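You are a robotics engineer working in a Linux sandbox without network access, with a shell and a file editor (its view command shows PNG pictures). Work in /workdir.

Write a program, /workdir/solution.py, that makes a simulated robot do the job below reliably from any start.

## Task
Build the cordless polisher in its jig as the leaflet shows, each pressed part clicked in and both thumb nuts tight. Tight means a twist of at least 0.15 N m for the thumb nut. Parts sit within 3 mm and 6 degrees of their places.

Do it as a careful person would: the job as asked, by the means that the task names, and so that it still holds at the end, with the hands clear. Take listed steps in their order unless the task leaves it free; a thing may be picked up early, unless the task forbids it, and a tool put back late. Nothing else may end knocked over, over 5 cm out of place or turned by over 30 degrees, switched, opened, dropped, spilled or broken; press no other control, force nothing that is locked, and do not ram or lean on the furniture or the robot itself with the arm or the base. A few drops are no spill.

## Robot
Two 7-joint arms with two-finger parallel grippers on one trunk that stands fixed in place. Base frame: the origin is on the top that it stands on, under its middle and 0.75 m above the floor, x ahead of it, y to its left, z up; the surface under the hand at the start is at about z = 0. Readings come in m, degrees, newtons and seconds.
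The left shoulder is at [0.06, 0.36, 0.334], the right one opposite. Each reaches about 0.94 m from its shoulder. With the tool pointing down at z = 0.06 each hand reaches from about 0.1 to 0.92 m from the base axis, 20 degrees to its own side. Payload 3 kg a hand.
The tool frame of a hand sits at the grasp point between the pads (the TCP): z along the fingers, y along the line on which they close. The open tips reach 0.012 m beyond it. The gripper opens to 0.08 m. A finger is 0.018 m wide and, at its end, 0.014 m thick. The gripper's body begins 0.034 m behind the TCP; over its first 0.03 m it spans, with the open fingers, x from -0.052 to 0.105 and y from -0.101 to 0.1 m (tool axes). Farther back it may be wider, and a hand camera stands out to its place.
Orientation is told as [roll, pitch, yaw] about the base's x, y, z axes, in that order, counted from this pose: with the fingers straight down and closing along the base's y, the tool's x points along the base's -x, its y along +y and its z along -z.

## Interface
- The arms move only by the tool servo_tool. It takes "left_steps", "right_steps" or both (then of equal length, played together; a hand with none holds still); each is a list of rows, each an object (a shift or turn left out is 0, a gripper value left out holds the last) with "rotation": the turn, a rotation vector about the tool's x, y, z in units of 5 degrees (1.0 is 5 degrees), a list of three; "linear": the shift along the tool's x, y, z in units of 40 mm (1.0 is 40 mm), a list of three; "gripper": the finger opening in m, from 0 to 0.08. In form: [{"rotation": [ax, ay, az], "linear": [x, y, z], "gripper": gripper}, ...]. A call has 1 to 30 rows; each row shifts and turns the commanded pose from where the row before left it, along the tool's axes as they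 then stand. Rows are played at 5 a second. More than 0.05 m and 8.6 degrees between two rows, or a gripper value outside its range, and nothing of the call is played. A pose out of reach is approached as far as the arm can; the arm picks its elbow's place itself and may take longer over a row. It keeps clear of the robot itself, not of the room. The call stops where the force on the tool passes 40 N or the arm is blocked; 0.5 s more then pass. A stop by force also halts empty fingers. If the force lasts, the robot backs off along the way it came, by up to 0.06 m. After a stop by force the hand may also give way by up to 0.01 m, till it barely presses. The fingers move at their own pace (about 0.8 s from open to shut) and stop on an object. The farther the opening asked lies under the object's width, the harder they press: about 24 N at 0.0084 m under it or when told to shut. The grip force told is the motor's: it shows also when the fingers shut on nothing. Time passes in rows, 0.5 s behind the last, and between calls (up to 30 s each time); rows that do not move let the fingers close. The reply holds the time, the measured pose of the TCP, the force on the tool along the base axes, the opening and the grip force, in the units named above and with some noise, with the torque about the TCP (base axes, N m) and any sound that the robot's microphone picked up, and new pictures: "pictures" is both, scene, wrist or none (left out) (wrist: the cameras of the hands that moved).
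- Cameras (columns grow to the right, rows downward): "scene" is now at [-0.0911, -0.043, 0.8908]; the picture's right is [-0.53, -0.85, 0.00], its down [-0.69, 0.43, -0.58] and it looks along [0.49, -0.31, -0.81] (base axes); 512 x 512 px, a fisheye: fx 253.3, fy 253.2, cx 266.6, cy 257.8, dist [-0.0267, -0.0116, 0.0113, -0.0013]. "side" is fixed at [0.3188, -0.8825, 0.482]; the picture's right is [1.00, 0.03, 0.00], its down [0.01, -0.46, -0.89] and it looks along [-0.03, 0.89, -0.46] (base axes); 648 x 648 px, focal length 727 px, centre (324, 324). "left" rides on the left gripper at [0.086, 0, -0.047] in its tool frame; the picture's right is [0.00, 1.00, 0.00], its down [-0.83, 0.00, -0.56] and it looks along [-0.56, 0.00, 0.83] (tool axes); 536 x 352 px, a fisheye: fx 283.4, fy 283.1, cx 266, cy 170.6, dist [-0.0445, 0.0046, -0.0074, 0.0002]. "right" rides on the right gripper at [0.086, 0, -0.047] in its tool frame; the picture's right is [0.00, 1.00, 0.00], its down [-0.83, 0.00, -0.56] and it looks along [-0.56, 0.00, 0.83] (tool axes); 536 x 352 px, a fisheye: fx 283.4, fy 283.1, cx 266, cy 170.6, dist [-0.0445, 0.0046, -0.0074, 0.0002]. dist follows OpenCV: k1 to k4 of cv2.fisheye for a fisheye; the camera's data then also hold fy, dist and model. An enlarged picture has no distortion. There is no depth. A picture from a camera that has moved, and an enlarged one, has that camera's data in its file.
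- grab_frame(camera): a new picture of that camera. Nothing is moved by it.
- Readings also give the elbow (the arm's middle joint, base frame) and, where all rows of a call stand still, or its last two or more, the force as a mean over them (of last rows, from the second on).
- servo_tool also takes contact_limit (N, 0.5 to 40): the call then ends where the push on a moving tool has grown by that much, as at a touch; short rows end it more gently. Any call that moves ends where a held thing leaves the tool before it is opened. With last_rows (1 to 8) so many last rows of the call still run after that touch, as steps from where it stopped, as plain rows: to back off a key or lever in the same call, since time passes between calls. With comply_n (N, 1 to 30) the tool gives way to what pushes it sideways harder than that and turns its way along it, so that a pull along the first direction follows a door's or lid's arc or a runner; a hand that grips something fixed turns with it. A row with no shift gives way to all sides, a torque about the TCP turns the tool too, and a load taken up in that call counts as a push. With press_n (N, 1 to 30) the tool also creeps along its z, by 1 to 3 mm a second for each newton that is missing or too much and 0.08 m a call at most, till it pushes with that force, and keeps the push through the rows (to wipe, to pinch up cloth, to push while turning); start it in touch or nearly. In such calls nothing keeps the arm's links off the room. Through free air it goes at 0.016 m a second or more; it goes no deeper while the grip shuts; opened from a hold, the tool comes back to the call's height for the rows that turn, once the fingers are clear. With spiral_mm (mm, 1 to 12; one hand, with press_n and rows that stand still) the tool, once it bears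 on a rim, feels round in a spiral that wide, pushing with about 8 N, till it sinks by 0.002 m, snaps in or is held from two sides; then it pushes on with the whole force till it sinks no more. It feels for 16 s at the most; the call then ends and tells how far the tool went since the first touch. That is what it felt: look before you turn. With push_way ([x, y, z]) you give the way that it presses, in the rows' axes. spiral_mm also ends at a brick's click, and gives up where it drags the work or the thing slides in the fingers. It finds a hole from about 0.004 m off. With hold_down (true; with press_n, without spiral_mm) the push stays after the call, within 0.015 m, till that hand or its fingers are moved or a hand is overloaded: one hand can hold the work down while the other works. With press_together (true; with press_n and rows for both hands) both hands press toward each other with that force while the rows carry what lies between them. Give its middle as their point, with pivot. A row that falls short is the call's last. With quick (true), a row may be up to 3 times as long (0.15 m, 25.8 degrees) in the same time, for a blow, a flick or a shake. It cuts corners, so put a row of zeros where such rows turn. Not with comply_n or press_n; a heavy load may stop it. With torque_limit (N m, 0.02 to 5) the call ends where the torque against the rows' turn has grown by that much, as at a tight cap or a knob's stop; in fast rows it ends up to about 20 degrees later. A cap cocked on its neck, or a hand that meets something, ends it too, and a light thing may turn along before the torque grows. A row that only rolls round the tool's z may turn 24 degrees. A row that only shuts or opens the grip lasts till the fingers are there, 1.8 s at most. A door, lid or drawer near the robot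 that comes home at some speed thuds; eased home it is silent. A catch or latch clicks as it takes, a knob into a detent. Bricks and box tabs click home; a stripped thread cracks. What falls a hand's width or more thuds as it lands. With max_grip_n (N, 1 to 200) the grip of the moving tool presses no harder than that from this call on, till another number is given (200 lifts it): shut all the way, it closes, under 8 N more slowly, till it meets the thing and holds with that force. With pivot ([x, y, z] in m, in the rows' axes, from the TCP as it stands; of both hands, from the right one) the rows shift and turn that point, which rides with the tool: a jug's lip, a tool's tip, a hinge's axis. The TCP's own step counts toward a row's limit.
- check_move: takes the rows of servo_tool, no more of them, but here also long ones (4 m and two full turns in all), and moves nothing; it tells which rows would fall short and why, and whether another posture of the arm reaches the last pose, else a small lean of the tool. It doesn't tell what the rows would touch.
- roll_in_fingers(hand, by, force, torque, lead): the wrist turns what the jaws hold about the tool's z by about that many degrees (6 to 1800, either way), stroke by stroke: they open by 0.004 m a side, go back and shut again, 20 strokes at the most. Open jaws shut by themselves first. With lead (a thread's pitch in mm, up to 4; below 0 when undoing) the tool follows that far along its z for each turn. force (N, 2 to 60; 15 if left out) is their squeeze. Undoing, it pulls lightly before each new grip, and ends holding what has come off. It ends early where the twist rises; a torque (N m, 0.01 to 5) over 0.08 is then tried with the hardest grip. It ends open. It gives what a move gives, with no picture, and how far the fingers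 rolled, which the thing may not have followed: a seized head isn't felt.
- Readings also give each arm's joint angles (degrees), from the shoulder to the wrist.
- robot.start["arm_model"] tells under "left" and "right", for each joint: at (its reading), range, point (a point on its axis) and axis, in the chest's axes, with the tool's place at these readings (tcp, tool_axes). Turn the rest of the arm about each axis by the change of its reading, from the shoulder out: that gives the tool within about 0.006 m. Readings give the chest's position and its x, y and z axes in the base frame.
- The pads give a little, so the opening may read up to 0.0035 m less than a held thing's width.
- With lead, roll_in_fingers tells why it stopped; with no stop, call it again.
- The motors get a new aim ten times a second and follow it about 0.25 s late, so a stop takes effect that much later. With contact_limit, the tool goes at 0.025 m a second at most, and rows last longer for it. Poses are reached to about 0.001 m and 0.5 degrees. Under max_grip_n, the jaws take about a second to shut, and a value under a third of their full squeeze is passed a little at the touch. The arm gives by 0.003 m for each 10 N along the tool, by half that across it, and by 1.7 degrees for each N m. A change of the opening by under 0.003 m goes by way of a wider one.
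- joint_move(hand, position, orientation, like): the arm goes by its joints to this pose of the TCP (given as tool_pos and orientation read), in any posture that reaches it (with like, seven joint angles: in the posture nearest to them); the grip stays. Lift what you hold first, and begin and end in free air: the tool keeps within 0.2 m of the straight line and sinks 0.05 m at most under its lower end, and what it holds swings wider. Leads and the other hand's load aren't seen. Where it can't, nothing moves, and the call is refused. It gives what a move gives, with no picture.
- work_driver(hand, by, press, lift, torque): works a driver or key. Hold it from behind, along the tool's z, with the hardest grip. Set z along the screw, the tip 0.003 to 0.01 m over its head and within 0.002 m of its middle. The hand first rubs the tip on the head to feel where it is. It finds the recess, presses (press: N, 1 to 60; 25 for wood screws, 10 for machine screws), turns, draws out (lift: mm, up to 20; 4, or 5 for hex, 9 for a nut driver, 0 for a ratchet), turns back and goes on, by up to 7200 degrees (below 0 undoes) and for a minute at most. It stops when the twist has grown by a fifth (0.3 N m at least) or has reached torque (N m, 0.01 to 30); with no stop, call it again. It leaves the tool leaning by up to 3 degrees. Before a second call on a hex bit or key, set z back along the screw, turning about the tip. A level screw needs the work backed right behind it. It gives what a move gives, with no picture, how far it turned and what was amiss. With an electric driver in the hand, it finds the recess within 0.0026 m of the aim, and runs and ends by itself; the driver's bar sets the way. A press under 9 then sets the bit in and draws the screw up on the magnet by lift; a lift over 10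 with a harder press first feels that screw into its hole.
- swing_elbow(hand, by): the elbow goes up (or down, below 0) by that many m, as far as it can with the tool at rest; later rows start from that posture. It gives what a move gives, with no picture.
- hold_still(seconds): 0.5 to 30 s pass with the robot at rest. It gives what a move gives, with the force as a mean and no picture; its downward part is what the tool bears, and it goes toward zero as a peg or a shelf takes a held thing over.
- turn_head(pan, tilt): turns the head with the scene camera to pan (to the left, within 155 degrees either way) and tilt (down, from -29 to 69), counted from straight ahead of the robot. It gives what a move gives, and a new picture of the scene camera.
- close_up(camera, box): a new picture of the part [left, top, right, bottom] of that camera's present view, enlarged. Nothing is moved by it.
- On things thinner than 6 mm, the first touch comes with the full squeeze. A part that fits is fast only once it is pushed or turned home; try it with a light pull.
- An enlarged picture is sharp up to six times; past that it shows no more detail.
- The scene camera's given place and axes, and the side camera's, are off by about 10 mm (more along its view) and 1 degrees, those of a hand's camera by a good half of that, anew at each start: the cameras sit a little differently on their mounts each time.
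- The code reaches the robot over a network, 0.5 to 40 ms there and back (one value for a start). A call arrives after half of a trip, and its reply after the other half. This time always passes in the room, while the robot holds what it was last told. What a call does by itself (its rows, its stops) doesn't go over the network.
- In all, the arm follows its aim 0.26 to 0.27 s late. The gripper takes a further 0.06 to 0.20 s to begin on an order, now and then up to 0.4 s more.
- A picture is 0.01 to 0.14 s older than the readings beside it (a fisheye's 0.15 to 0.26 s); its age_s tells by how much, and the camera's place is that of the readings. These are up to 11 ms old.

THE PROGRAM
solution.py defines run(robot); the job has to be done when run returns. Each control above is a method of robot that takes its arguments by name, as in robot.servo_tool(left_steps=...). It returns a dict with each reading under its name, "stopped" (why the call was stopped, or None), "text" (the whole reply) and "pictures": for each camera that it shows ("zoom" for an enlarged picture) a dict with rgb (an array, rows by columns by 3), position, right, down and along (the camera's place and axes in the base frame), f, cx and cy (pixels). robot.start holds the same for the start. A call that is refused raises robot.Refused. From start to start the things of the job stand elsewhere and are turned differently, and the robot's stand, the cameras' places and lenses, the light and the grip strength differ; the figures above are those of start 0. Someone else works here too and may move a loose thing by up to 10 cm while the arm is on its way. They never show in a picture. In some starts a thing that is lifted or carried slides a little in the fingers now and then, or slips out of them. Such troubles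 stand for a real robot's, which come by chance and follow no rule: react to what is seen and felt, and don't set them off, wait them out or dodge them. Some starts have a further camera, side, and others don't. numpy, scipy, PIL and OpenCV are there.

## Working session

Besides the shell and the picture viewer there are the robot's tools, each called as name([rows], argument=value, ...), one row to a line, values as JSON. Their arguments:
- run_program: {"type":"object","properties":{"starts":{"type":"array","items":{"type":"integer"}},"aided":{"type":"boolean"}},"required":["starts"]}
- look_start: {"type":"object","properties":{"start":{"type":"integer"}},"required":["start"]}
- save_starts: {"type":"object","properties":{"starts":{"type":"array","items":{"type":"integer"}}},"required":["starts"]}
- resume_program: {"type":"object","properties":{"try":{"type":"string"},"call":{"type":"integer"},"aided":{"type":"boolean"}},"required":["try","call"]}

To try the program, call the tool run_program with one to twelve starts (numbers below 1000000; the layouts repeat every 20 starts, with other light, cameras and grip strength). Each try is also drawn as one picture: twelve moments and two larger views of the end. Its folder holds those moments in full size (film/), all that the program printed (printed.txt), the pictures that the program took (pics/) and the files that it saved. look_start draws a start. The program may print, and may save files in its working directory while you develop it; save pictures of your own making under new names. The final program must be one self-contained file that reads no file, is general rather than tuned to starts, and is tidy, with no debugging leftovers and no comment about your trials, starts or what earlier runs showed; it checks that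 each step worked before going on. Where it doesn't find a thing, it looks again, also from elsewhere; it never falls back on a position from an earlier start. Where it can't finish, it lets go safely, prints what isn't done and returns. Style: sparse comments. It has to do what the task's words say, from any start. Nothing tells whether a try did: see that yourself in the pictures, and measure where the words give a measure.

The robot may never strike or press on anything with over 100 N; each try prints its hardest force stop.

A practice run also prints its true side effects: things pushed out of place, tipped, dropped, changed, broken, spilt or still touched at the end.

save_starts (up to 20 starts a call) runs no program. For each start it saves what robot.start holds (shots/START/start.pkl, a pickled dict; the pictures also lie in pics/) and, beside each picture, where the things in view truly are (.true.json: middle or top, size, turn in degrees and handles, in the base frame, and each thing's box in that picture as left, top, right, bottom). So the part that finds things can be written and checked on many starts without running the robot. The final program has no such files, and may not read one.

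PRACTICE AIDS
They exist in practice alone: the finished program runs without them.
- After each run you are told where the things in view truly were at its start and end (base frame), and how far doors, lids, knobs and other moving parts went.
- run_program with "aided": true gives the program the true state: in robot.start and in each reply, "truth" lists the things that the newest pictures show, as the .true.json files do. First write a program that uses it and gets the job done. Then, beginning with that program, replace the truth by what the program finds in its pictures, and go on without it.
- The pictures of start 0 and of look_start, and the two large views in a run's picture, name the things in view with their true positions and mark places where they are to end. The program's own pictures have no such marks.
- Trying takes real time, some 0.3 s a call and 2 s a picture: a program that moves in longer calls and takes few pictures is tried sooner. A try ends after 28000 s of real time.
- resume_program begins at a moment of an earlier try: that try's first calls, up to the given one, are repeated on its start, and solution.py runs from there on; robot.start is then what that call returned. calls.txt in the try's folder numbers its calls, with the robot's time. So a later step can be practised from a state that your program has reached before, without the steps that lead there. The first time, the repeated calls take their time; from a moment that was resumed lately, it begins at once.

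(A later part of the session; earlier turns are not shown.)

```bash
cd /workdir; sed -n 480,690p dev/p3_job.py
```

```text
                tips = apply(tool, [[-9, 0, TIP], [9, 0, TIP]])[:, 2].min()
                if step.kind == 'spindle' and core is not GEAR and abs(apply(np.linalg.inv(tool) @ T, GEAR)[:, 0]).min() < 10:
                    continue
                if tips < top - 3.5 and apply(np.linalg.inv(tool), body)[:, 2].min() > -30:
                    left = askew(step.kind, pitch + np.arange(-20, 61) - lean).min()
                    shallow = max(0, tips - waist[2] + 5)
                    cost = max(left, 5) / 3 + abs(lean) / 12 + 25 * cant + lift / 4 + shallow / 2 + worse
                    yield cost, tool, np.ptp(extent), True

    def plan(self, step, T):
        """The best grasp that is free and in reach, as (hand's pose, opening, whether the hold is a poor one), or None."""
        arm, points, options = self.arm, self.obstacles(T), []
        grasps = self.tumbled_grasps if tumbled(step.kind, T) else self.upright_grasps
        for (cost, tool, width, poor), spare in product(grasps(step, T), (14, 8)):
            twist = arm.twist(tool)
            room = room_for(tool, width + spare, around(tool, points)) if -105 < twist < 195 else 0
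            if room > 0.8:
                cost += max(0, 7 - room) + abs(twist - 50) / 50 + (14 - spare) / 3 + max(0, self.outreach(tool) - MAT_EDGE) / 20
                cost += 5 * sum(near(tool, other) and abs(tool - other)[:3, :3].max() < 0.3 for other in self.failed)
                options.append((cost, tool, width + spare, poor))
        tried, barely = set(), None
        for _, tool, opening, poor in sorted(options, key=lambda option: option[0]):
            way, stance = self.way_to(moved(tool, HOVER * UP)) + [tool], tuple(np.round(arm.angles(tool) / [14, 4, 90]))
            if stance not in tried and arm.reaches(way):
                log('   plan', arm.angles(tool)[:2], tool[:3, 3], poor, round(opening, 1), 'tried', len(tried), 'room %.1f' % room_for(tool, opening, points))  #DEV
                if arm.reaches(way + [moved(tool, shift) for shift in ([-3, 3, -1.5], [-3, -3, -1.5])]):
                    return tool, opening, poor
                barely = barely or (tool, opening, poor)
            tried.add(stance)
        return barely

    def approach(self, step):
        """Brings the open fingers over the part. Gives the part's pose, the grasp and whether that is a poor one."""
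        for first in (True, False):
            T = self.locate(step)
            self.lost = T[:3, 3]
            self.forget(T)
            for arm in self.arms_for(T[:3, 3]):
                self.use(arm)
                choice = self.plan(step, T)
                if choice:
                    break
            if not choice:
                raise Lost(f'no way was found to take the {step.name}')
            tool, opening, poor = choice
            self.failed.append(tool)
            arm.move(*self.way_to(moved(tool, HOVER * UP)), opening=opening, rest=2)
            seen = T if tilt(T) > 4 else self.inspect(step, T)
            if seen is not None or not first:
                break
        seen = T if seen is None else seen
        tool = seen @ np.linalg.inv(T) @ tool
        above = moved(tool, (min(step.height - step.tip, 14) + 4) * UP)
        if tilt(T) > 4:
            above = at_height(tool, apply(T, bulk(step.kind))[:, 2].max() + hang(tool) + 5)
        above = moved(above, 15 * bool(self.setbacks) * UP)
        arm.move(above, step=25)
        arm.settle(above, within=0.6)
        return seen, tool, poor

    def pick(self, step):
        T, tool, poor = self.approach(step)
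        arm = self.arm
        if arm.descend(tool[2, 3], 5, 4) and arm.tool[2, 3] > tool[2, 3] + 2:
            raise Trouble(f'the fingers met something on their way to the {step.name}')
        arm.grip(0)
        self.link.events -= {'left the tool', 'snap'}
        if arm.gap > 4:
            self.failed.clear()
        log('   grip', (arm.tool - tool)[:3, 3], 'gap %.1f' % arm.gap, arm.reading('gripper_force'))  #DEV
        if tumbled(step.kind, T) and arm.gap > 4:
            self.held = np.linalg.inv(arm.tool) @ T
            raise Trouble(f'the {step.name} has to be turned up')
        if not arm.holds(step.width):
            raise Trouble(f'the fingers did not close on the {step.name}')
        upright = flat(levelled(step, T)[:3, 3], arm.angles(arm.tool)[0] - self.placing_turn(step))
        self.held, self.lost = np.linalg.inv(arm.tool) @ upright, None
        self.held[1, 3] = 0
        if not self.setbacks:
            self.homes[step.kind].insert(0, T)
        if poor and self.setbacks < 7:
            raise Trouble(f'the {step.name} has to be set down and taken afresh')

    def home_for(self, step):
        """The hand's pose that puts the held part on a place which it or another part has left."""
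        points, radius = self.obstacles(), min(np.hypot(*bulk(step.kind)[:, :2].T).max(), 30)
        for home in sum(self.homes.values(), self.homes[step.kind]):
            choice = spacing(points, home[:3, 3]).min() > radius + 2 and self.plan(step, home)
            if choice:
                return moved(choice[0], home[:3, 3] - (choice[0] @ self.held)[:3, 3])

    def righting_leans(self, step, load):
        """Ways to let go of a tumbled part, as (cost, lean, best twist, height). Failing all, it is laid ready for another try."""
        now, present = askew(step.kind, tilt(self.arm.tool @ self.held)), 5 * round(self.arm.angles(self.arm.tool)[1] / 5)
        easy = 26 if step.kind == 'spindle' else 15
        for lean in range(-30, 71, 5):
            tool = hand_pose([0, 0, 0], 0, lean)
            left, drop = askew(step.kind, tilt(tool @ self.held)), max(0, hang(tool) + 1.5 - hang(tool, load))
            z = self.mat + hang(tool, load) + drop
            if left < max(now - 55, easy + 15) and drop < (1 if step.kind == 'spindle' else 16):
                yield max(left - max(now - 90, easy), 0) / 2.5 + left / 15 + drop / 2 + abs(lean) / 30, lean, 170 if lean > 10 else 50, z
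            elif lean == present:
                yield 25, lean, 30 if self.held[0, 2] > 0 else 180, z

    def drag(self, step, tool):
        """The hand's level shift that draws a leaning spindle upright while its foot stays on the mat."""
        T = tool @ self.held
        if step.kind != 'spindle' or tilt(T) > 45:
            return np.zeros(3)
        return -T[:3, 2] * [1, 1, 0] * (np.linalg.inv(self.held)[2, 3] + 6)

    def righting_pose(self, step):
        """The hand's pose that puts a tumbled part on a free spot of the mat, as upright as the hand can lean it."""
        arm, load = self.arm, apply(self.held, bulk(step.kind))
        points = np.vstack([self.obstacles(), self.beyond(MAT_EDGE)])
        low, high = np.sort([T[:3, 3] for T in sum(self.homes.values(), [])], 0)[[1, -2]]
        spots = lattice((low + high) / 2, (high - low) / 2 * [1, 1, 0], 14)
        space = np.array([spacing(points, spot).min() for spot in spots]) - np.ptp(load, axis=0).max() / 2
        costs = spacing(spots, arm.tool[:3, 3]) / 100 + np.maximum(0, 35 - space) / 5 + self.setbacks * np.random.random(len(spots))
        options = [(cost + costs[i] + abs(twist - best) / 50, spots[i], z, arm.side * (arm.bearing(spots[i]) + twist), lean)
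                   for (cost, lean, best, z), i, twist in
                   product(self.righting_leans(step, load), np.flatnonzero(space > 4), range(-90, 191, 20))]
        refused = set()
        for _, spot, z, yaw, lean in sorted(options, key=lambda option: option[0]):
            goal, stance = hand_pose(np.r_[spot[:2], z], yaw, lean), (*np.round(spot[:2] / 60), round(yaw / 30), lean // 15)
            end = moved(goal, self.drag(step, goal))
            if stance not in refused and all(room_for(T, arm.gap + 12, around(T, points), load) > 3 for T in (goal, end)):
                if arm.reaches(self.way_to(goal) + [moved(T, [-5, 0, -3]) for T in (goal, end)]):
                    log('   righting', goal[:3, 3], arm.angles(goal)[:2], 'left %.0f' % tilt(goal @ self.held), 'drop %.0f' % (z - self.mat - hang(goal, load)), 'refused', len(refused))  #DEV
                    return goal
                refused.add(stance)

    def set_down(self, step):
        arm = self.arm
        if step.kind == 'spindle' and not tumbled(step.kind, arm.tool @ self.held):
            self.held = self.spindle_hold()
        righting = step.kind == 'spindle' or tumbled(step.kind, arm.tool @ self.held)
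        goal = None if righting else self.home_for(step)
        goal = self.righting_pose(step) if goal is None else goal
        if goal is None:
            return
        self.carry(step, moved(goal, 20 * UP))
        arm.settle(moved(goal, 20 * UP), within=0.3 + righting)
        arm.descend(max(goal[2, 3] - 8, self.mat + hang(goal) + 1), 4, 3)
        log('   set down', (arm.tool - goal)[:3, 3], arm.reading('force'))  #DEV
        if np.linalg.norm(self.drag(step, goal)) > 4:
            arm.sweep(self.drag(step, goal))
            log('   swept', (arm.tool - goal)[:3, 3], self.drag(step, goal), arm.gap)  #DEV

    # -------------------------------------------------------- putting in

    def spindle_hold(self):
        tag('hold', 'spindle', self.held)  #DEV
        held, merit = find_held_spindle(self.arm.look_between_fingers())
        log('   spindle hold', round(merit, 2), held[:3, 3], '%.0f' % np.degrees(np.arctan2(-held[0, 2], -held[2, 2])), DEV.truth(STEPS[1], self.arm.tool @ held))  #DEV
        return held if merit > 0.45 else self.held

    def check_hold(self, step, trust=0.5):
        """Makes sure that the part is still between the fingers, and follows it if it has slid."""
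        if not self.arm.holds(step.width):
            raise Trouble(f'the {step.name} is no longer held properly')
        if step.kind == 'spindle':
            held = self.spindle_hold()
            if tilt(DOWN @ held[:3, :3]) > 9:
                raise Trouble(f'the {step.name} has turned in the fingers')
            if trust == 1 or abs(held - self.held)[2, 3] > 4:
                self.held = pose(held[:3, 3], self.held[:3, :3])
            return
        tag('hold', step.kind, self.held)  #DEV
        view, shape = self.arm.look_between_fingers(), SHAPES[step.kind]

        def seen(drop, pitch, give):
            guess = view.tool @ pose([0, 0, drop], rot('y', pitch)) @ self.held
            T, support = fit([view], shape, guess, [2, 0.3, 2, 0, give, 0.5 * bool(shape.period)], axes=view.tool[:3, :3])
            return support * min(1, Match(view, shape, T, 0.5).seen / in_view), np.linalg.inv(view.tool) @ T
        in_view = Match(view, shape, view.tool @ self.held, 0.5).seen
        support, held = seen(0, 0, 0)
        log('   hold', round(support, 2), (held - self.held)[:3, 3], DEV.truth(step, view.tool @ self.held))  #DEV
        if support < 0.7:
            slid = max((seen(drop, pitch, 3) for drop in (0, 3, 6, 9) for pitch in (0, -12, 12)), key=lambda s: s[0])
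            log('   hold alt', round(slid[0], 2), (slid[1] - self.held)[:3, 3], '%.1f' % tilt(slid[1] @ np.linalg.inv(self.held)))  #DEV
            if slid[0] > support + 0.2:
                support, held = slid
        shift, pitch = (held - self.held)[:3, 3] * [1, 0, 1], tilt(held @ np.linalg.inv(self.held))
        if support > 0.75 and 2 < pitch < 9 and step.kind not in ('nut', 'lid') and not step.offset:
            self.held = pose(self.held[:3, 3] + shift, held[:3, :3])
        elif self.setbacks < 2 and (support < 0.45 or pitch > 4):
            raise Trouble(f'the {step.name} has turned in the fingers')
        elif support > 0.45 and np.linalg.norm(shift) > 1:
            self.held = moved(self.held, (shift[2] + 0.6 * shift[0]) * UP if shift[2] > 1.5 else trust * shift)

    def aim(self, step):
        """Looks where exactly the part has to go."""
        arm, seat = self.arm, self.seat(step)
        if step.kind == 'lid':
            self.measure_studs()
            return self.seat(step)
        over = self.grasp(step, seat, heading(seat) + self.placing_turn(step), 0)
        arm.move(*self.way_to(at_height(over, self.mat + step.entry + HOVER + step.tip)), rest=2,
                 opening=60 if self.held is None else None)
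        if step.pin:
            T = self.find_pin(step.pin, at_height(seat, self.mat), step.entry - 5)
            return seat if T is None else at_height(T, seat[2, 3])
        tag('seat', step.kind, self.housing)  #DEV
        T, support = fit([arm.look(seat[:3, 3], 55)], HOUSING, self.housing, [1, 1, 0, 0, 0, 0.1], (1.5, 1.2, 0.8, 0.5, 0.5))
        log('   housing', round(support, 2), desc(T))  #DEV
        if support > 0.22:
            self.housing = T
        return self.seat(step)

    def holding_at(self, step, seat, height, shift=(0, 0)):
```

```bash
cd /workdir; cat dev/p2_arm.py; cat dev/p0_dev.py; cat dev/build.py
```

```text
# ---------------------------------------------------------------- the arms

HAND_BOXES = [(32, 32, 101, 34), (52, 0, 35, 34), (0, 105, 18, 34), (125, 125, 125, 165)]  # behind, ahead, aside, above


class Trouble(Exception):
    pass


def hand_pose(position, yaw, lean=0.0):
    return pose(position, rot('ZY', [yaw, lean]) @ DOWN)


def hang(tool, points=None):
    """How far the hand, or points that it holds, reach down under the TCP."""
    if points is None:
        points = [[x, 0, -above] for behind, ahead, _, above in HAND_BOXES + [(9, 9, 0, -TIP)] for x in (-behind, ahead)]
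    return float(-(points @ tool[2, :3]).min())


def around(tool, points):
    return points[spacing(points, tool[:3, 3]) < 135 + 200 * np.hypot(*tool[:2, 2])]


def clearance(tool, opening, points, load=None):
    """The least distance, up to 12, from the hand with its load, or from their way down, to any of the points."""
    bottom = tool[2, 3] - max(hang(tool), hang(tool, load))
    x, y, z = apply(np.linalg.inv(tool), points[points[:, 2] > bottom - 12]).T
    y = abs(y)
    boxes = [(b, a, -w, w, -above) for b, a, w, above in HAND_BOXES]
    boxes += [(w, w, opening / 2, opening / 2 + t, end) for w, t, end in ((9, 15, TIP), (10, 20, -4), (11, 27, -16))]
    if load is not None:
        boxes.append((-load[:, 0].min(), load[:, 0].max(), 0, abs(load[:, 1]).max(), load[:, 2].max()))
    gaps = [np.linalg.norm(np.maximum([np.maximum(-behind - x, x - ahead), np.maximum(near - y, y - far), z - end], 0), axis=0)
            for behind, ahead, near, far, end in boxes]
    return float(np.min(gaps, initial=12))


def room_for(tool, opening, points, load=None):
    """The clearance of a hand that comes straight down, however it leans."""
    heights = (0, 12, 24, 36) if tool[2, 2] > -0.95 else (0,)
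    return min(clearance(moved(tool, z * UP), opening, points, load) for z in heights)


class Link:
    """The robot, its latest readings and what it has heard."""

    def __init__(self, robot):
        self.robot, self.reply = robot, dict(robot.start)
        self.events = set()

    def __call__(self, control, **arguments):
        DEV.count += 1  #DEV
        try:
            reply = getattr(self.robot, control)(**arguments)
        except self.robot.Refused as refusal:
            raise Trouble(f'{control} was refused: {refusal}')
        self.reply.update(reply)
        for line in reply['text'].splitlines():
            if line.startswith('heard'):
                self.events.update(sound for sound in ('snap', 'pop') if sound in line)
        if 'left the tool' in (reply['stopped'] or ''):
            self.events.add('left the tool')
        DEV.note(self, control, arguments, reply)  #DEV
        return reply

    def noticed(self, event):
        """Whether this has happened since it was last asked. A part snaps home and pops loose."""
        came = event in self.events
        self.events.discard(event)
        return came


class Arm:
    """Each arm works across the robot's middle, as neither can reach down beside its own foot."""

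    def __init__(self, link, hand):
        self.link, self.hand = link, hand
        self.side = 1 if hand == 'right' else -1
        self.foot = np.array([60.0, -360.0 * self.side])
        self.lens = link.robot.start['pictures'][hand]
        self.mount, self.white = np.zeros(6), None

    def reading(self, name):
        return np.array(self.link.reply[f'{self.hand}_{name}'], float)

    @property
    def tool(self):
        return pose(self.reading('tool_pos') * 1000, rot('xyz', self.reading('orientation')) @ DOWN)

    @property
    def gap(self):
        return float(self.reading('finger_gap')) * 1000

    def unwound(self, yaw):
        return self.side * (wrap(self.side * yaw - 95) + 95)

    def angles(self, T):
        yaw, lean, roll = Rot.from_matrix(T[:3, :3] @ DOWN).as_euler('ZYX', degrees=True)
        return np.array([self.unwound(yaw), lean, roll])

    def bearing(self, point):
        """The direction from the arm's foot to a point, counted toward the far side."""
        return np.degrees(np.arctan2(self.side * (point[1] - self.foot[1]), point[0] - self.foot[0]))

    def twist(self, tool):
        return self.side * self.angles(tool)[0] - self.bearing(tool[:3, 3])

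    def outward(self, housing):
        """The housing's middle, with x along it toward the side on which this arm works."""
        return housing @ flat([0, 0, 0], 0 if housing[1, 0] * self.side > 0 else 180)

    def path(self, goals, step=40.0, turn=8.0):
        """The poses from here through the goals, at most a step and a turn apart."""
        path = [self.tool]
        for goal in goals:
            start, a, b = path[-1][:3, 3], self.angles(path[-1]), self.angles(goal)
            count = int(np.ceil(max(np.linalg.norm(goal[:3, 3] - start) / step, np.linalg.norm(b - a) / turn, 1) - 0.01))
            path += [pose(start + k * (goal[:3, 3] - start), rot('ZYX', a + k * (b - a)) @ DOWN)
                     for k in np.arange(1, count + 1) / count]
        return path

    def rows(self, goals, step=40.0, turn=8.0):
        path = self.path(goals, step, turn)
        changes = [np.linalg.inv(before) @ after for before, after in zip(path, path[1:])]
        return [{'linear': (change[:3, 3] / 40).tolist(),
                 'rotation': (Rot.from_matrix(change[:3, :3]).as_rotvec(degrees=True) / 5).tolist()} for change in changes]

    def plumb(self, drop, step):
        """Rows straight down (up below 0) that leave the rest of the commanded pose alone."""
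        count = int(np.ceil(abs(drop) / step))
        return [{'linear': (-self.tool[2, :3] * drop / count / 40).tolist()} for _ in range(count)]

    def play(self, rows, **options):
        """Plays rows. True if a touch or a twist that was asked for ended them; other stops are trouble."""
        for i in range(0, len(rows), 30):
            stopped = self.link('servo_tool', **{f'{self.hand}_steps': rows[i:i + 30]}, **options)['stopped']
            if stopped and (not options or any(word in stopped for word in ('left the', 'slipped', 'blocked'))):
                raise Trouble(stopped)
            if stopped:
                return True
        return False

    def reaches(self, goals):
        rows = self.rows(goals, 120, 40)
        if len(rows) > 30:
            return self.reaches(goals[::-2][::-1])
        return 'every row is in reach' in self.link('check_move', **{f'{self.hand}_steps': rows})['text']

    def move(self, *goals, step=40.0, opening=None, rest=0):
        rows = self.rows(goals, step)
        if opening is not None:
            rows[0]['gripper'] = min(opening, 80) / 1000
        for _ in range(2):
            self.play(rows + [{}] * rest)
            short = np.linalg.norm(self.tool[:3, 3] - goals[-1][:3, 3])
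            if short > 4: log('   SHORT', self.tool[:3, 3] - goals[-1][:3, 3], self.reading('joint angles'), [l for l in self.link.reply['text'].splitlines() if not l.startswith(('left', 'right', 'chest', 'head'))])  #DEV
            if short < 7:
                return
            if short > 40:
                break
            rows = self.rows(goals[-1:], 10)
        raise Trouble('the arm fell short')

    def settle(self, goal, points=((0, 0, TIP),), within=0.3):
        """Corrects the pose until the given points of the tool are over their places."""
        for tries_left in range(5, -1, -1):
            off = apply(goal, points) - apply(self.tool, points)
            if abs(off).max() > 8:
                raise Trouble('the arm fell short')
            if not tries_left or np.hypot(*off[:, :2].T).max() < within + 0.06 * (5 - tries_left):
                log('   settle', 5 - tries_left, off.ravel())  #DEV
                return
            self.play([{name: [0.7 * v for v in values] for name, values in row.items()} for row in self.rows([goal])])

    def descend(self, z, limit, step=1.5):
        """Goes straight down to a height. True if it met something on the way."""
        drop = self.tool[2, 3] - z
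        return drop > 0.1 and self.play(self.plumb(drop, step), contact_limit=limit)

    def feel_for_hole(self):
        before = self.tool
        self.play([{}] * 5, press_n=6, spiral_mm=3, push_way=(-before[2, :3]).tolist())
        *aside, rise = (self.tool - before)[:3, 3]
        log('   SPIRAL', (self.tool - before)[:3, 3])  #DEV
        if np.hypot(*aside) > 4.5 and not (rise < -4 and 'snap' in self.link.events):
            raise Trouble('the hand slid off while feeling for the hole')

    def sweep(self, shift):
        """Moves sideways, pressing down lightly, with a grip so slack that what is held can turn in it."""
        try:
            self.play([{'gripper': 0}, {}, {}], max_grip_n=4)
            self.play([{}] * 2 + self.rows([moved(self.tool, shift)], 2), press_n=3, push_way=(-self.tool[2, :3]).tolist())
        finally:
            self.play([{'gripper': (self.gap + 12) / 1000}], max_grip_n=200)

    def rise(self, z, gently=0.0):
        height = z - self.tool[2, 3]
        if height > 1:
            gently = min(gently, height)
            self.play(self.plumb(-gently, 5) + self.plumb(gently - height, 30))
        height, way = z - self.tool[2, 3], (self.over_work(z) - self.tool)[:3, 3] * [1, 1, 0]
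        if height > 10:  # folded up or stretched out, the arm only gets higher on a slant
            log('   SLANT', self.tool[:3, 3], height)  #DEV
            self.play(self.rows([moved(self.tool, height * (UP + 0.7 * way / max(np.linalg.norm(way), 1)))], 20))

    def grip(self, opening):
        self.play([{'gripper': min(opening, 80) / 1000}])

    def holds(self, width):
        return abs(self.gap - width + 1) < 4 and self.reading('gripper_force') > 3

    def swing(self, T, like):
        orientation = Rot.from_matrix(T[:3, :3] @ DOWN).as_euler('xyz', degrees=True).tolist()
        for tries_left in (2, 1, 0):
            try:
                return self.link('joint_move', hand=self.hand, position=(T[:3, 3] / 1000).tolist(),
                                 orientation=orientation, like=like)
            except Trouble as trouble:
                log('TROUBLE swing', trouble)  #DEV
                if not tries_left:
                    raise

    def over_work(self, z):
        return hand_pose([300, 130 * self.side, z], 90 * self.side)

    def come(self, z):
        """Goes over the work with the elbow up."""
        T = self.over_work(z)
        turn = self.bearing(T[:3, 3])
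        self.swing(T, [turn, 5, 0, 122, 0, 53, turn - 90])

    def withdraw(self, z):
        """A swing by the joints dips, so the hand first goes well up; a stretched arm has to draw in for that."""
        self.rise(z)
        if self.side * self.tool[1, 3] > 150 or self.tool[2, 3] < z - 10:
            self.play(self.rows([self.over_work(z)]))
        self.come(z)

    def park(self):
        self.swing(hand_pose([200, -800 * self.side, 500], 0), [0, -36, -53, 111, -28, 92, -48])

    def picture(self, u, v, half):
        height, width = self.lens['rgb'].shape[:2]
        u, v = int(np.clip(u, half, width - half)), int(np.clip(v, half, height - half))
        for _ in range(3):
            before = self.tool
            time.sleep(0.3)  # a picture is up to 0.26 s older than its readings
            reply = self.link('close_up', camera=self.hand, box=[u - half, v - half, u + half, v + half])
            if np.linalg.norm((self.tool - before)[:3, 3]) < 0.45:
                break
            log('   moving', (self.tool - before)[:3, 3])  #DEV
        view = View(reply['pictures']['zoom'], self.tool[:3, 3], self.mount, self.white)
        DEV.keep(self, view)  #DEV
        return view

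    def look(self, point, radius):
        """An enlarged picture of what lies within `radius` of a point."""
        d = apply(np.linalg.inv(self.tool @ nudged(pose(CAMERA_AT, CAMERA_AXES), self.mount, CAMERA_AXES)), point)
        return self.picture(*to_pixels(self.lens, d), int(np.clip(self.lens['f'] * radius / np.linalg.norm(d), 45, 140)))

    def look_between_fingers(self):
        return self.picture(self.lens['cx'], np.inf, 115)

    def look_around(self):
        return self.picture(self.lens['cx'], 0, 140)

import pickle, base64, time as _time
np.set_printoptions(suppress=True, precision=2, linewidth=220)
class DEV:
    count = 0; t = 0; label = None; things = None; state = None; n = 0
    @classmethod
    def note(c, link, control, args, reply):
        c.t = reply.get('t', c.t)
        if reply.get('truth'): c.things = reply['truth']
        s = reply.get('stopped')
        for line in reply['text'].splitlines():
            if line.startswith('heard'): log('   ***', line, 'call', c.count)
        if s and 'as much as was asked' not in s and 'torque' not in s and 'bears again' not in s: log('   STOP', control, s[:260])
    @classmethod
    def keep(c, arm, view):
        lens = {k: v for k, v in view.lens.items() if k != 'rgb'}
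        with open('views.pkl', 'ab') as f:
            pickle.dump(dict(call=c.count, tag=c.label, hand=arm.hand, lens=lens, tcp=arm.tool[:3, 3], mount=arm.mount, white=arm.white, gap=arm.gap, truth=c.things, jpg=cv2.imencode('.png', view.lens['rgb'])[1]), f)
    @classmethod
    def truth(c, step, T):
        th = c.things
        while isinstance(th, dict): th = th.get('things') or next(iter(th.values()), None)
        if not th: return ''
        th = [t for t in th if t['name'] in step.name]
        if not th: return ''
        mid = apply(T, [5 * (step.kind == 'motor'), 0, step.height / 2])
        t = min(th, key=lambda t: np.linalg.norm(np.array(t['centre']) * 1000 - mid))
        return f"TRUE-off {np.array(t['centre']) * 1000 - mid} yaw {t.get('yaw')} tilt {t.get('tilt')}"
    @classmethod
    def save(c, job, step):
        log('==', step.name, 'call', c.count)
        if step is STEPS[0] or step.kind == 'lid':
            log('   seen', {k: [(round(float(m), 2), T[:2, 3].round().astype(int).tolist()) for m, T in v] for k, v in job.sightings.items()})
        with open('states.pkl', 'ab') as f:
            pickle.dump((c.count, dict(arms=[(a.mount, a.white) for a in job.arms], arm=job.arms.index(job.arm), done=len(job.done), count=c.count,
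                  rest={k: v for k, v in vars(job).items() if k not in ("link", "arms", "arm", "done", "stuck")})), f)
    @classmethod
    def after(c, job, step): pass
    @classmethod
    def restore(c, job):
        if not c.state: return False
        s = pickle.loads(base64.b64decode(c.state))
        for a, (m, w), lens in zip(job.arms, s['arms'], s['lenses']): a.mount, a.white, a.lens = m, w, dict(lens, rgb=np.zeros((352, 536, 1)))
        job.arm = job.arms[s['arm']]; job.done = STEPS[:s['done']]; c.count = s['count']
        vars(job).update(s['rest'])
        return True
def log(*a):
    with open('log.txt', 'a') as f: print(f'{DEV.t:4.0f}', *a, file=f)
def tag(*a): DEV.label = a
def desc(T): return f"{T[:3,3]} {heading(T):.2f}"
"""build.py dev|final [run_dir step_index]"""
import sys,re,pickle,base64,json
D='/workdir/dev/'
src=''.join(open(D+f).read() for f in ('p1_vision.py','p2_arm.py','p3_job.py'))
if sys.argv[1]=='final':
    src=''.join(l for l in src.splitlines(True) if '#DEV' not in l).replace('          self.begin()','        self.begin()')
else:
    src+=open(D+'p0_dev.py').read()
    if len(sys.argv)>2:
        run=sys.argv[2]; S=[]
        with open(run+'/states.pkl','rb') as f:
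            while True:
                try: S.append(pickle.load(f))
                except EOFError: break
        call,s=[x for x in S if x[1]['done']==int(sys.argv[3])][0]
        import glob
        st=run.split('_start')[1].strip('/'); first=sorted(glob.glob(f'/workdir/runs/*_start{st}/pics/000_left.json'))[-1]
        s['lenses']=[json.load(open(first.replace('left',h))) for h in ('left','right')]
        src+=f'DEV.state = {base64.b64encode(pickle.dumps(s))!r}\n'
        src=src.replace("link.robot.start['pictures'][hand]","None")
        print('resume at call',call)
open('/workdir/solution.py','w').write(src)
open('/workdir/dev/sol.py','w').write(src)
compile(src,'solution.py','exec')
```

```bash
cd /workdir; cp -r dev dev_bak8; cat runs/037_start21/log.txt | cut -c1-220 | head -90; cat /tmp/x3.py
```

```text
  14 cal view [279.15 -37.35  -1.72] 89.76 0.95
  20 cal view [265.05 -39.11   1.88] 89.49 0.83
  24 cal view [264.19 -34.88  -3.21] 89.85 0.83
  30 cal view [264.29 -22.6   -1.86] 89.76 0.86
  30 CAL left [  4.83  -1.79 -10.43  -0.04   0.73   0.17] [271.77 -29.89   6.38] 89.96 [0.95 0.83 0.81 0.82]
  40    floor True 6.10 [-0.3  0.3  0.4]
  42 CAL left [  4.79  -2.18 -10.17  -0.11   0.74   0.17] [271.77 -29.89   6.1 ] 89.96 [0.94 0.83 0.81 0.82]
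  57 cal view [270.3  -30.46  -3.24] 90.27 0.95
  62 cal view [272.69 -28.42  -2.54] 90.25 0.86
  67 cal view [272.38 -33.8   -3.29] 90.36 0.81
  73 cal view [273.31 -29.19  -2.77] 90.27 0.96
  73 CAL right [ 0.89  4.66 -6.85 -0.57 -0.06  0.21] [271.8 -29.9   6.1] 90.11 [0.95 0.84 0.79 0.94]
  73 == ball bearing call 37
  85    housing 0.88 [272.53 -30.13   6.1 ] 90.22
  85    plan [45.  0.] [307.  155.   24.3] False 40.0 tried 0 room 10.6
  91    inspect [(0.98, '[307.06 155.07   6.1 ] 0.00', 'TRUE-off [-0.06 -0.07  0.35] yaw -90.0 tilt 0')] [0.98 0.1 ]
  94    settle 1 [-0.33  0.25 -0.  ]
  96    grip [-0.76  0.13  0.1 ] gap 25.1 27.0
  96    carry [53, 53, 53, 59, 59, 59, 44, 44, 41, 23, 23, 23, 23, 23, 23, 23, 23, 23, 23, 23, 23, 23] x [306. 272. 273.] 0.99
 104    hold 0.96 [-0.47  0.09  0.05] TRUE-off [ 0.37  0.04 -0.45] yaw 45.0 tilt 0
 109    settle 5 [-0.08  0.18  0.1 ]
 110    entry 0.0 4 True [-0.2  0.2  0.2]
 112    entry -0.3 8 False [-1.4 -0.9  4.3]
 113    seat 3.1 [-2.2 -1.5  6.3]
 117    settle 0 [0.26 0.11 0.5 ]
 119    tamp bearing 8 5.7 [-0.1  0.   0.7]
 121    tamp bearing 14 5.6 [-0.5 -0.5  1. ]
 123    tamp bearing 22 5.4 [ 0.2 -0.1  2.7]
 124 TROUBLE the ball bearing is not in its place
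 125    TRUE [272.  80.  16.] tilt 0
 133      cand 0.86 [272.32  80.5    9.93] 90.22 tilt 0.0  
 133      cand 0.86 [272.33  80.49   9.94] 0.00 tilt 0.0  
 133      cand 0.86 [272.32  80.5    9.94] 0.00 tilt 0.0  
 133      cand 0.86 [272.33  80.49   9.94] 0.00 tilt 0.0  
 133      cand 0.87 [272.32  80.5    9.93] 90.22 tilt 0.0  
 133      cand 0.86 [272.32  80.5    9.94] 0.00 tilt 0.0  
 133    hunt [272.  80.] 55 0.87 [272.32  80.5    9.93] 90.22 tilt 0.0 TRUE-off [-0.32 -0.5   0.52] yaw 46.0 tilt 0
 138    housing 0.84 [272.53 -29.34   6.1 ] 90.10
 151 TROUBLE no way was found to take the ball bearing
 153    TRUE [272.  80.  16.] tilt 0
 160      cand 0.84 [272.31  80.21  10.32] 90.10 tilt 0.0  
 160      cand 0.83 [272.31  80.2   10.32] 90.10 tilt 0.0  
 160      cand 0.65 [271.63  81.55  12.33] 0.00 tilt 0.0  
 160      cand 0.84 [272.31  80.21  10.32] 0.00 tilt 0.0  
 160      cand 0.84 [272.31  80.21  10.32] 0.00 tilt 0.0  
 160      cand 0.84 [272.31  80.21  10.32] 0.00 tilt 0.0  
 165      tumbled search
 165      cand 0.55 [270.02 116.55  11.92] -120.79 tilt 65.1  
 165      cand 0.6 [269.38 116.21  14.77] -110.15 tilt 68.2  
 165      cand 0.59 [277.12 116.02   9.71] -149.04 tilt 63.3  
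 165      cand 0.55 [270.95  77.72  11.87] 38.93 tilt 14.4  
 165    hunt [272.  80.] 55 0.84 [272.31  80.21  10.32] 0.00 tilt 0.0 TRUE-off [-0.31 -0.21  0.13] yaw 46.0 tilt 0
 199    housing 0.79 [272.31 -29.58   6.1 ] 89.92
 212 TROUBLE no way was found to take the ball bearing
 214    TRUE [272.  80.  16.] tilt 0
 214 == geared spindle call 104
 220      cand 0.45 [233.75 153.74  -2.37] 0.00 tilt 0.0  taken
 220      cand 0.48 [232.26 144.75   9.74] -0.00 tilt 0.6  taken
 231      tumbled search
 231      cand 0.45 [242.02 134.75  15.44] 86.57 tilt 8.2  
 231      cand 0.47 [224.85 168.82   8.94] -157.59 tilt 94.1 doubt 
 231    hunt [272.  80.] 55 0.45 [242.02 134.75  15.44] 86.57 tilt 8.2 TRUE-off [-8.4  16.43 -9.14] yaw -90.0 tilt 0
 267      cand 0.78 [231.91 155.04   0.59] 0.00 tilt 0.0  taken
 267      cand 0.78 [231.91 155.04   0.37] 0.00 tilt 0.0  taken
 267      cand 0.95 [231.92 155.06   6.2 ] 0.00 tilt 0.0  
 267      cand 0.94 [231.91 155.06   6.3 ] 0.00 tilt 0.0  taken
 267      cand 0.48 [240.88 151.78   6.62] 0.00 tilt 0.0  taken
 267      cand 0.52 [231.56 146.87   4.32] 0.00 tilt 0.0  taken
 273      tumbled search
 273      cand 0.73 [231.83 154.33  -6.49] 68.24 tilt 0.8 doubt taken
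 273      cand 0.7 [231.64 154.38  -6.71] 105.97 tilt 0.8 doubt taken
 273      cand 0.71 [231.79 154.31  -6.74] 137.61 tilt 0.8 doubt taken
 273      cand 0.53 [235.58 149.86  32.84] -108.71 tilt 152.2 doubt taken
 273      cand 0.49 [230.64 153.28  33.51] -109.94 tilt 171.2 doubt taken
 273      cand 0.73 [231.84 154.35  -6.45] 49.10 tilt 0.8 doubt taken
 273    hunt [240. 139.] 20 0.28 [240.44 146.18  -0.77] -0.01 tilt 1.9 TRUE-off [-7.54  9.21  6.79] yaw -90.0 tilt 0
 317      cand 0.53 [232.08 144.55   9.97] -0.00 tilt 0.7  taken
 326      tumbled search
 326    hunt [272.  70.] 55 0.36 [235.24 135.83   9.01] 0.97 tilt 15.5 TRUE-off [ 0.38 12.33 -1.96] yaw -90.0 tilt 0
 369      cand 0.85 [231.8  154.96   6.59] 0.00 tilt 0.0  taken
 369      cand 0.85 [231.8  154.96   6.59] 0.00 tilt 0.0  taken
 369      cand 0.65 [231.82 154.97   0.27] 0.00 tilt 0.0  taken
 369      cand 0.51 [231.81 154.96  -4.09] 0.00 tilt 0.0 doubt taken
 369      cand 0.47 [239.94 154.33  13.42] 0.00 tilt 0.0  taken
 369      cand 0.47 [239.88 154.58  11.02] 0.00 tilt 0.0  taken
 369      cand 0.46 [233.48 151.23   9.9 ] 0.01 tilt 1.6  taken
 375      tumbled search
 375      cand 0.96 [231.93 155.     6.56] 96.86 tilt 0.2  
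 375      cand 0.55 [234.3  153.7   33.29] -9.01 tilt 167.3 doubt taken
 375      cand 0.57 [235.4  154.78   2.98] -144.09 tilt 9.0  taken

TRUE=dict(bearing=[(307,155)],spindle=[(232,155)],bush=[(227,215)],motor=[(227,280)],ring=[(227,355)],speed=[(307,215)],switch=[(307,270)],battery=[(302,355)],wheel=[(209,60)],button=[(209,-120)],nut=[(227,-210),(227,-265)],plate=[(230,-345)],pad=[(230,-430)],lid=[(316,-327)])
def things():
    th = DEV.things
    while isinstance(th, dict): th = th.get('things') or next(iter(th.values()), None)
    return th or []
def quick_begin(job):
    for arm in job.arms: arm.rise(420)
    job.arms[1].park()
    guess = job.first_glance()
    for arm in job.arms:
        job.use(arm); job.measure_housing(guess if job.housing is None else job.housing)
    for k, ps in TRUE.items():
        job.sightings[k] = [(0.95, flat([*p, job.mat], 90)) for p in ps]
    job.homes = {kind: job.wanted(kind) for kind in SHAPES}
_play, _carry = Arm.play, Job.carry
INJ = dict(on=False, armed=False)
def play(self, rows, **o):
    if INJ['on'] and len(rows) > 6 and any(abs(np.array(r.get('linear', [0, 0, 0]))[:2]).max() > 0.2 for r in rows):
        INJ['on'] = INJ['armed'] = False
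        k = int(INJ['rng'].integers(0, len(rows) - 1))
        rows = rows[:k] + [dict(rows[k], gripper=min(self.gap + 12, 80) / 1000)] + rows[k + 1:k + 3]
        _play(self, rows); self.link.events.add('left the tool')
        log('   DROP row', k, self.tool[:3, 3])
        raise Trouble('injected: the held thing left the tool')
    return _play(self, rows, **o)
def carry(self, step, goal):
    INJ['on'] = INJ['armed']
    try: _carry(self, step, goal)
    finally: INJ['on'] = False
Arm.play, Job.carry = play, carry
def true_of(job, step, near_to):
    th = [t for t in things() if t['name'] in step.name]
    return min(th, key=lambda t: np.linalg.norm(np.array(t['centre'][:2]) * 1000 - near_to[:2])) if th else None

def right_begin(job):
    for arm in job.arms: arm.rise(420)
    job.arms[1].park()
    guess = job.first_glance()
    for arm in job.arms:
        job.use(arm); job.measure_housing(guess if job.housing is None else job.housing)
    for k, ps in TRUE.items():
        job.sightings[k] = [(0.95, flat([*p, job.mat], 90)) for p in ps]
    job.homes = {kind: job.wanted(kind) for kind in SHAPES}; job.fixtures = job.wanted('spindle')
def do(job, step, until):
    job.setbacks = 0; log('==', step.name, 'call', DEV.count)
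    while step not in job.done and DEV.t < until and job.setbacks < 10:
        try: job.build(step)
        except Trouble as t:
            log('TROUBLE', t); job.recover(step); job.setbacks += 5 if isinstance(t, Lost) else 1
            job.link('grab_frame', camera='scene'); t = true_of(job, step, job.arm.tool[:3, 3])
            if t: log('   TRUE', np.array(t['centre']) * 1000, 'tilt', t['tilt'])
_leads = Job.leads
Job.leads = lambda self, step, place: islice(_leads(self, step, place), 3)
def run(robot):
    import os, re
    job = Job(robot); right_begin(job)
    n = int(re.search(r'start(\d+)', os.getcwd())[1]); INJ['rng'] = np.random.default_rng(n + 100)
    do(job, STEPS[0], 400); step = STEPS[1]; k = n % 12
    if k < 9:
        if k < 5: INJ['armed'] = True
        else:
            job.pick(step); arm = job.arm; arm.move(moved(arm.tool, [0, 0, 25]), step=8)
            rng = INJ['rng']; at = np.array([[265, 140], [275, 180], [250, 115], [300, 130]][k - 5] + [job.mat + 62.])
            arm.move(hand_pose(at, [120, 200, 160, 60][k - 5], [25, 25, -25, 25][k - 5]), step=15, rest=2); arm.grip(30)
            job.lost, job.held = arm.tool[:3, 3], None; job.recover(step)
    else:
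        _pick = Job.pick
        def pick(self, step):
            Job.pick = _pick
            depth = [16, 8, 6][k - 9]; step.tip = 58 - depth; _pick(self, step); step.tip = 34
            self.held = moved(self.held, [0, 0, depth - 24]); arm = self.arm; here = moved(arm.tool, [20, -10, 30]); yaw = 160
            arm.move(moved(arm.tool, [0, 0, 25]), step=8)
            if depth < 10:
                arm.move(hand_pose(here[:3, 3] + [0, 0, 25], yaw, 50 if depth == 6 else -35), rest=2)
                arm.play([{'gripper': 0}] + [{}] * 12, max_grip_n=1); arm.play([{'gripper': 0}, {}, {}], max_grip_n=200)
                arm.move(hand_pose(here[:3, 3], yaw))
        Job.pick = pick
    do(job, step, 480)
    log('RESULT', step in job.done, 'setbacks', job.setbacks)
    job.arm.rise(250)
```

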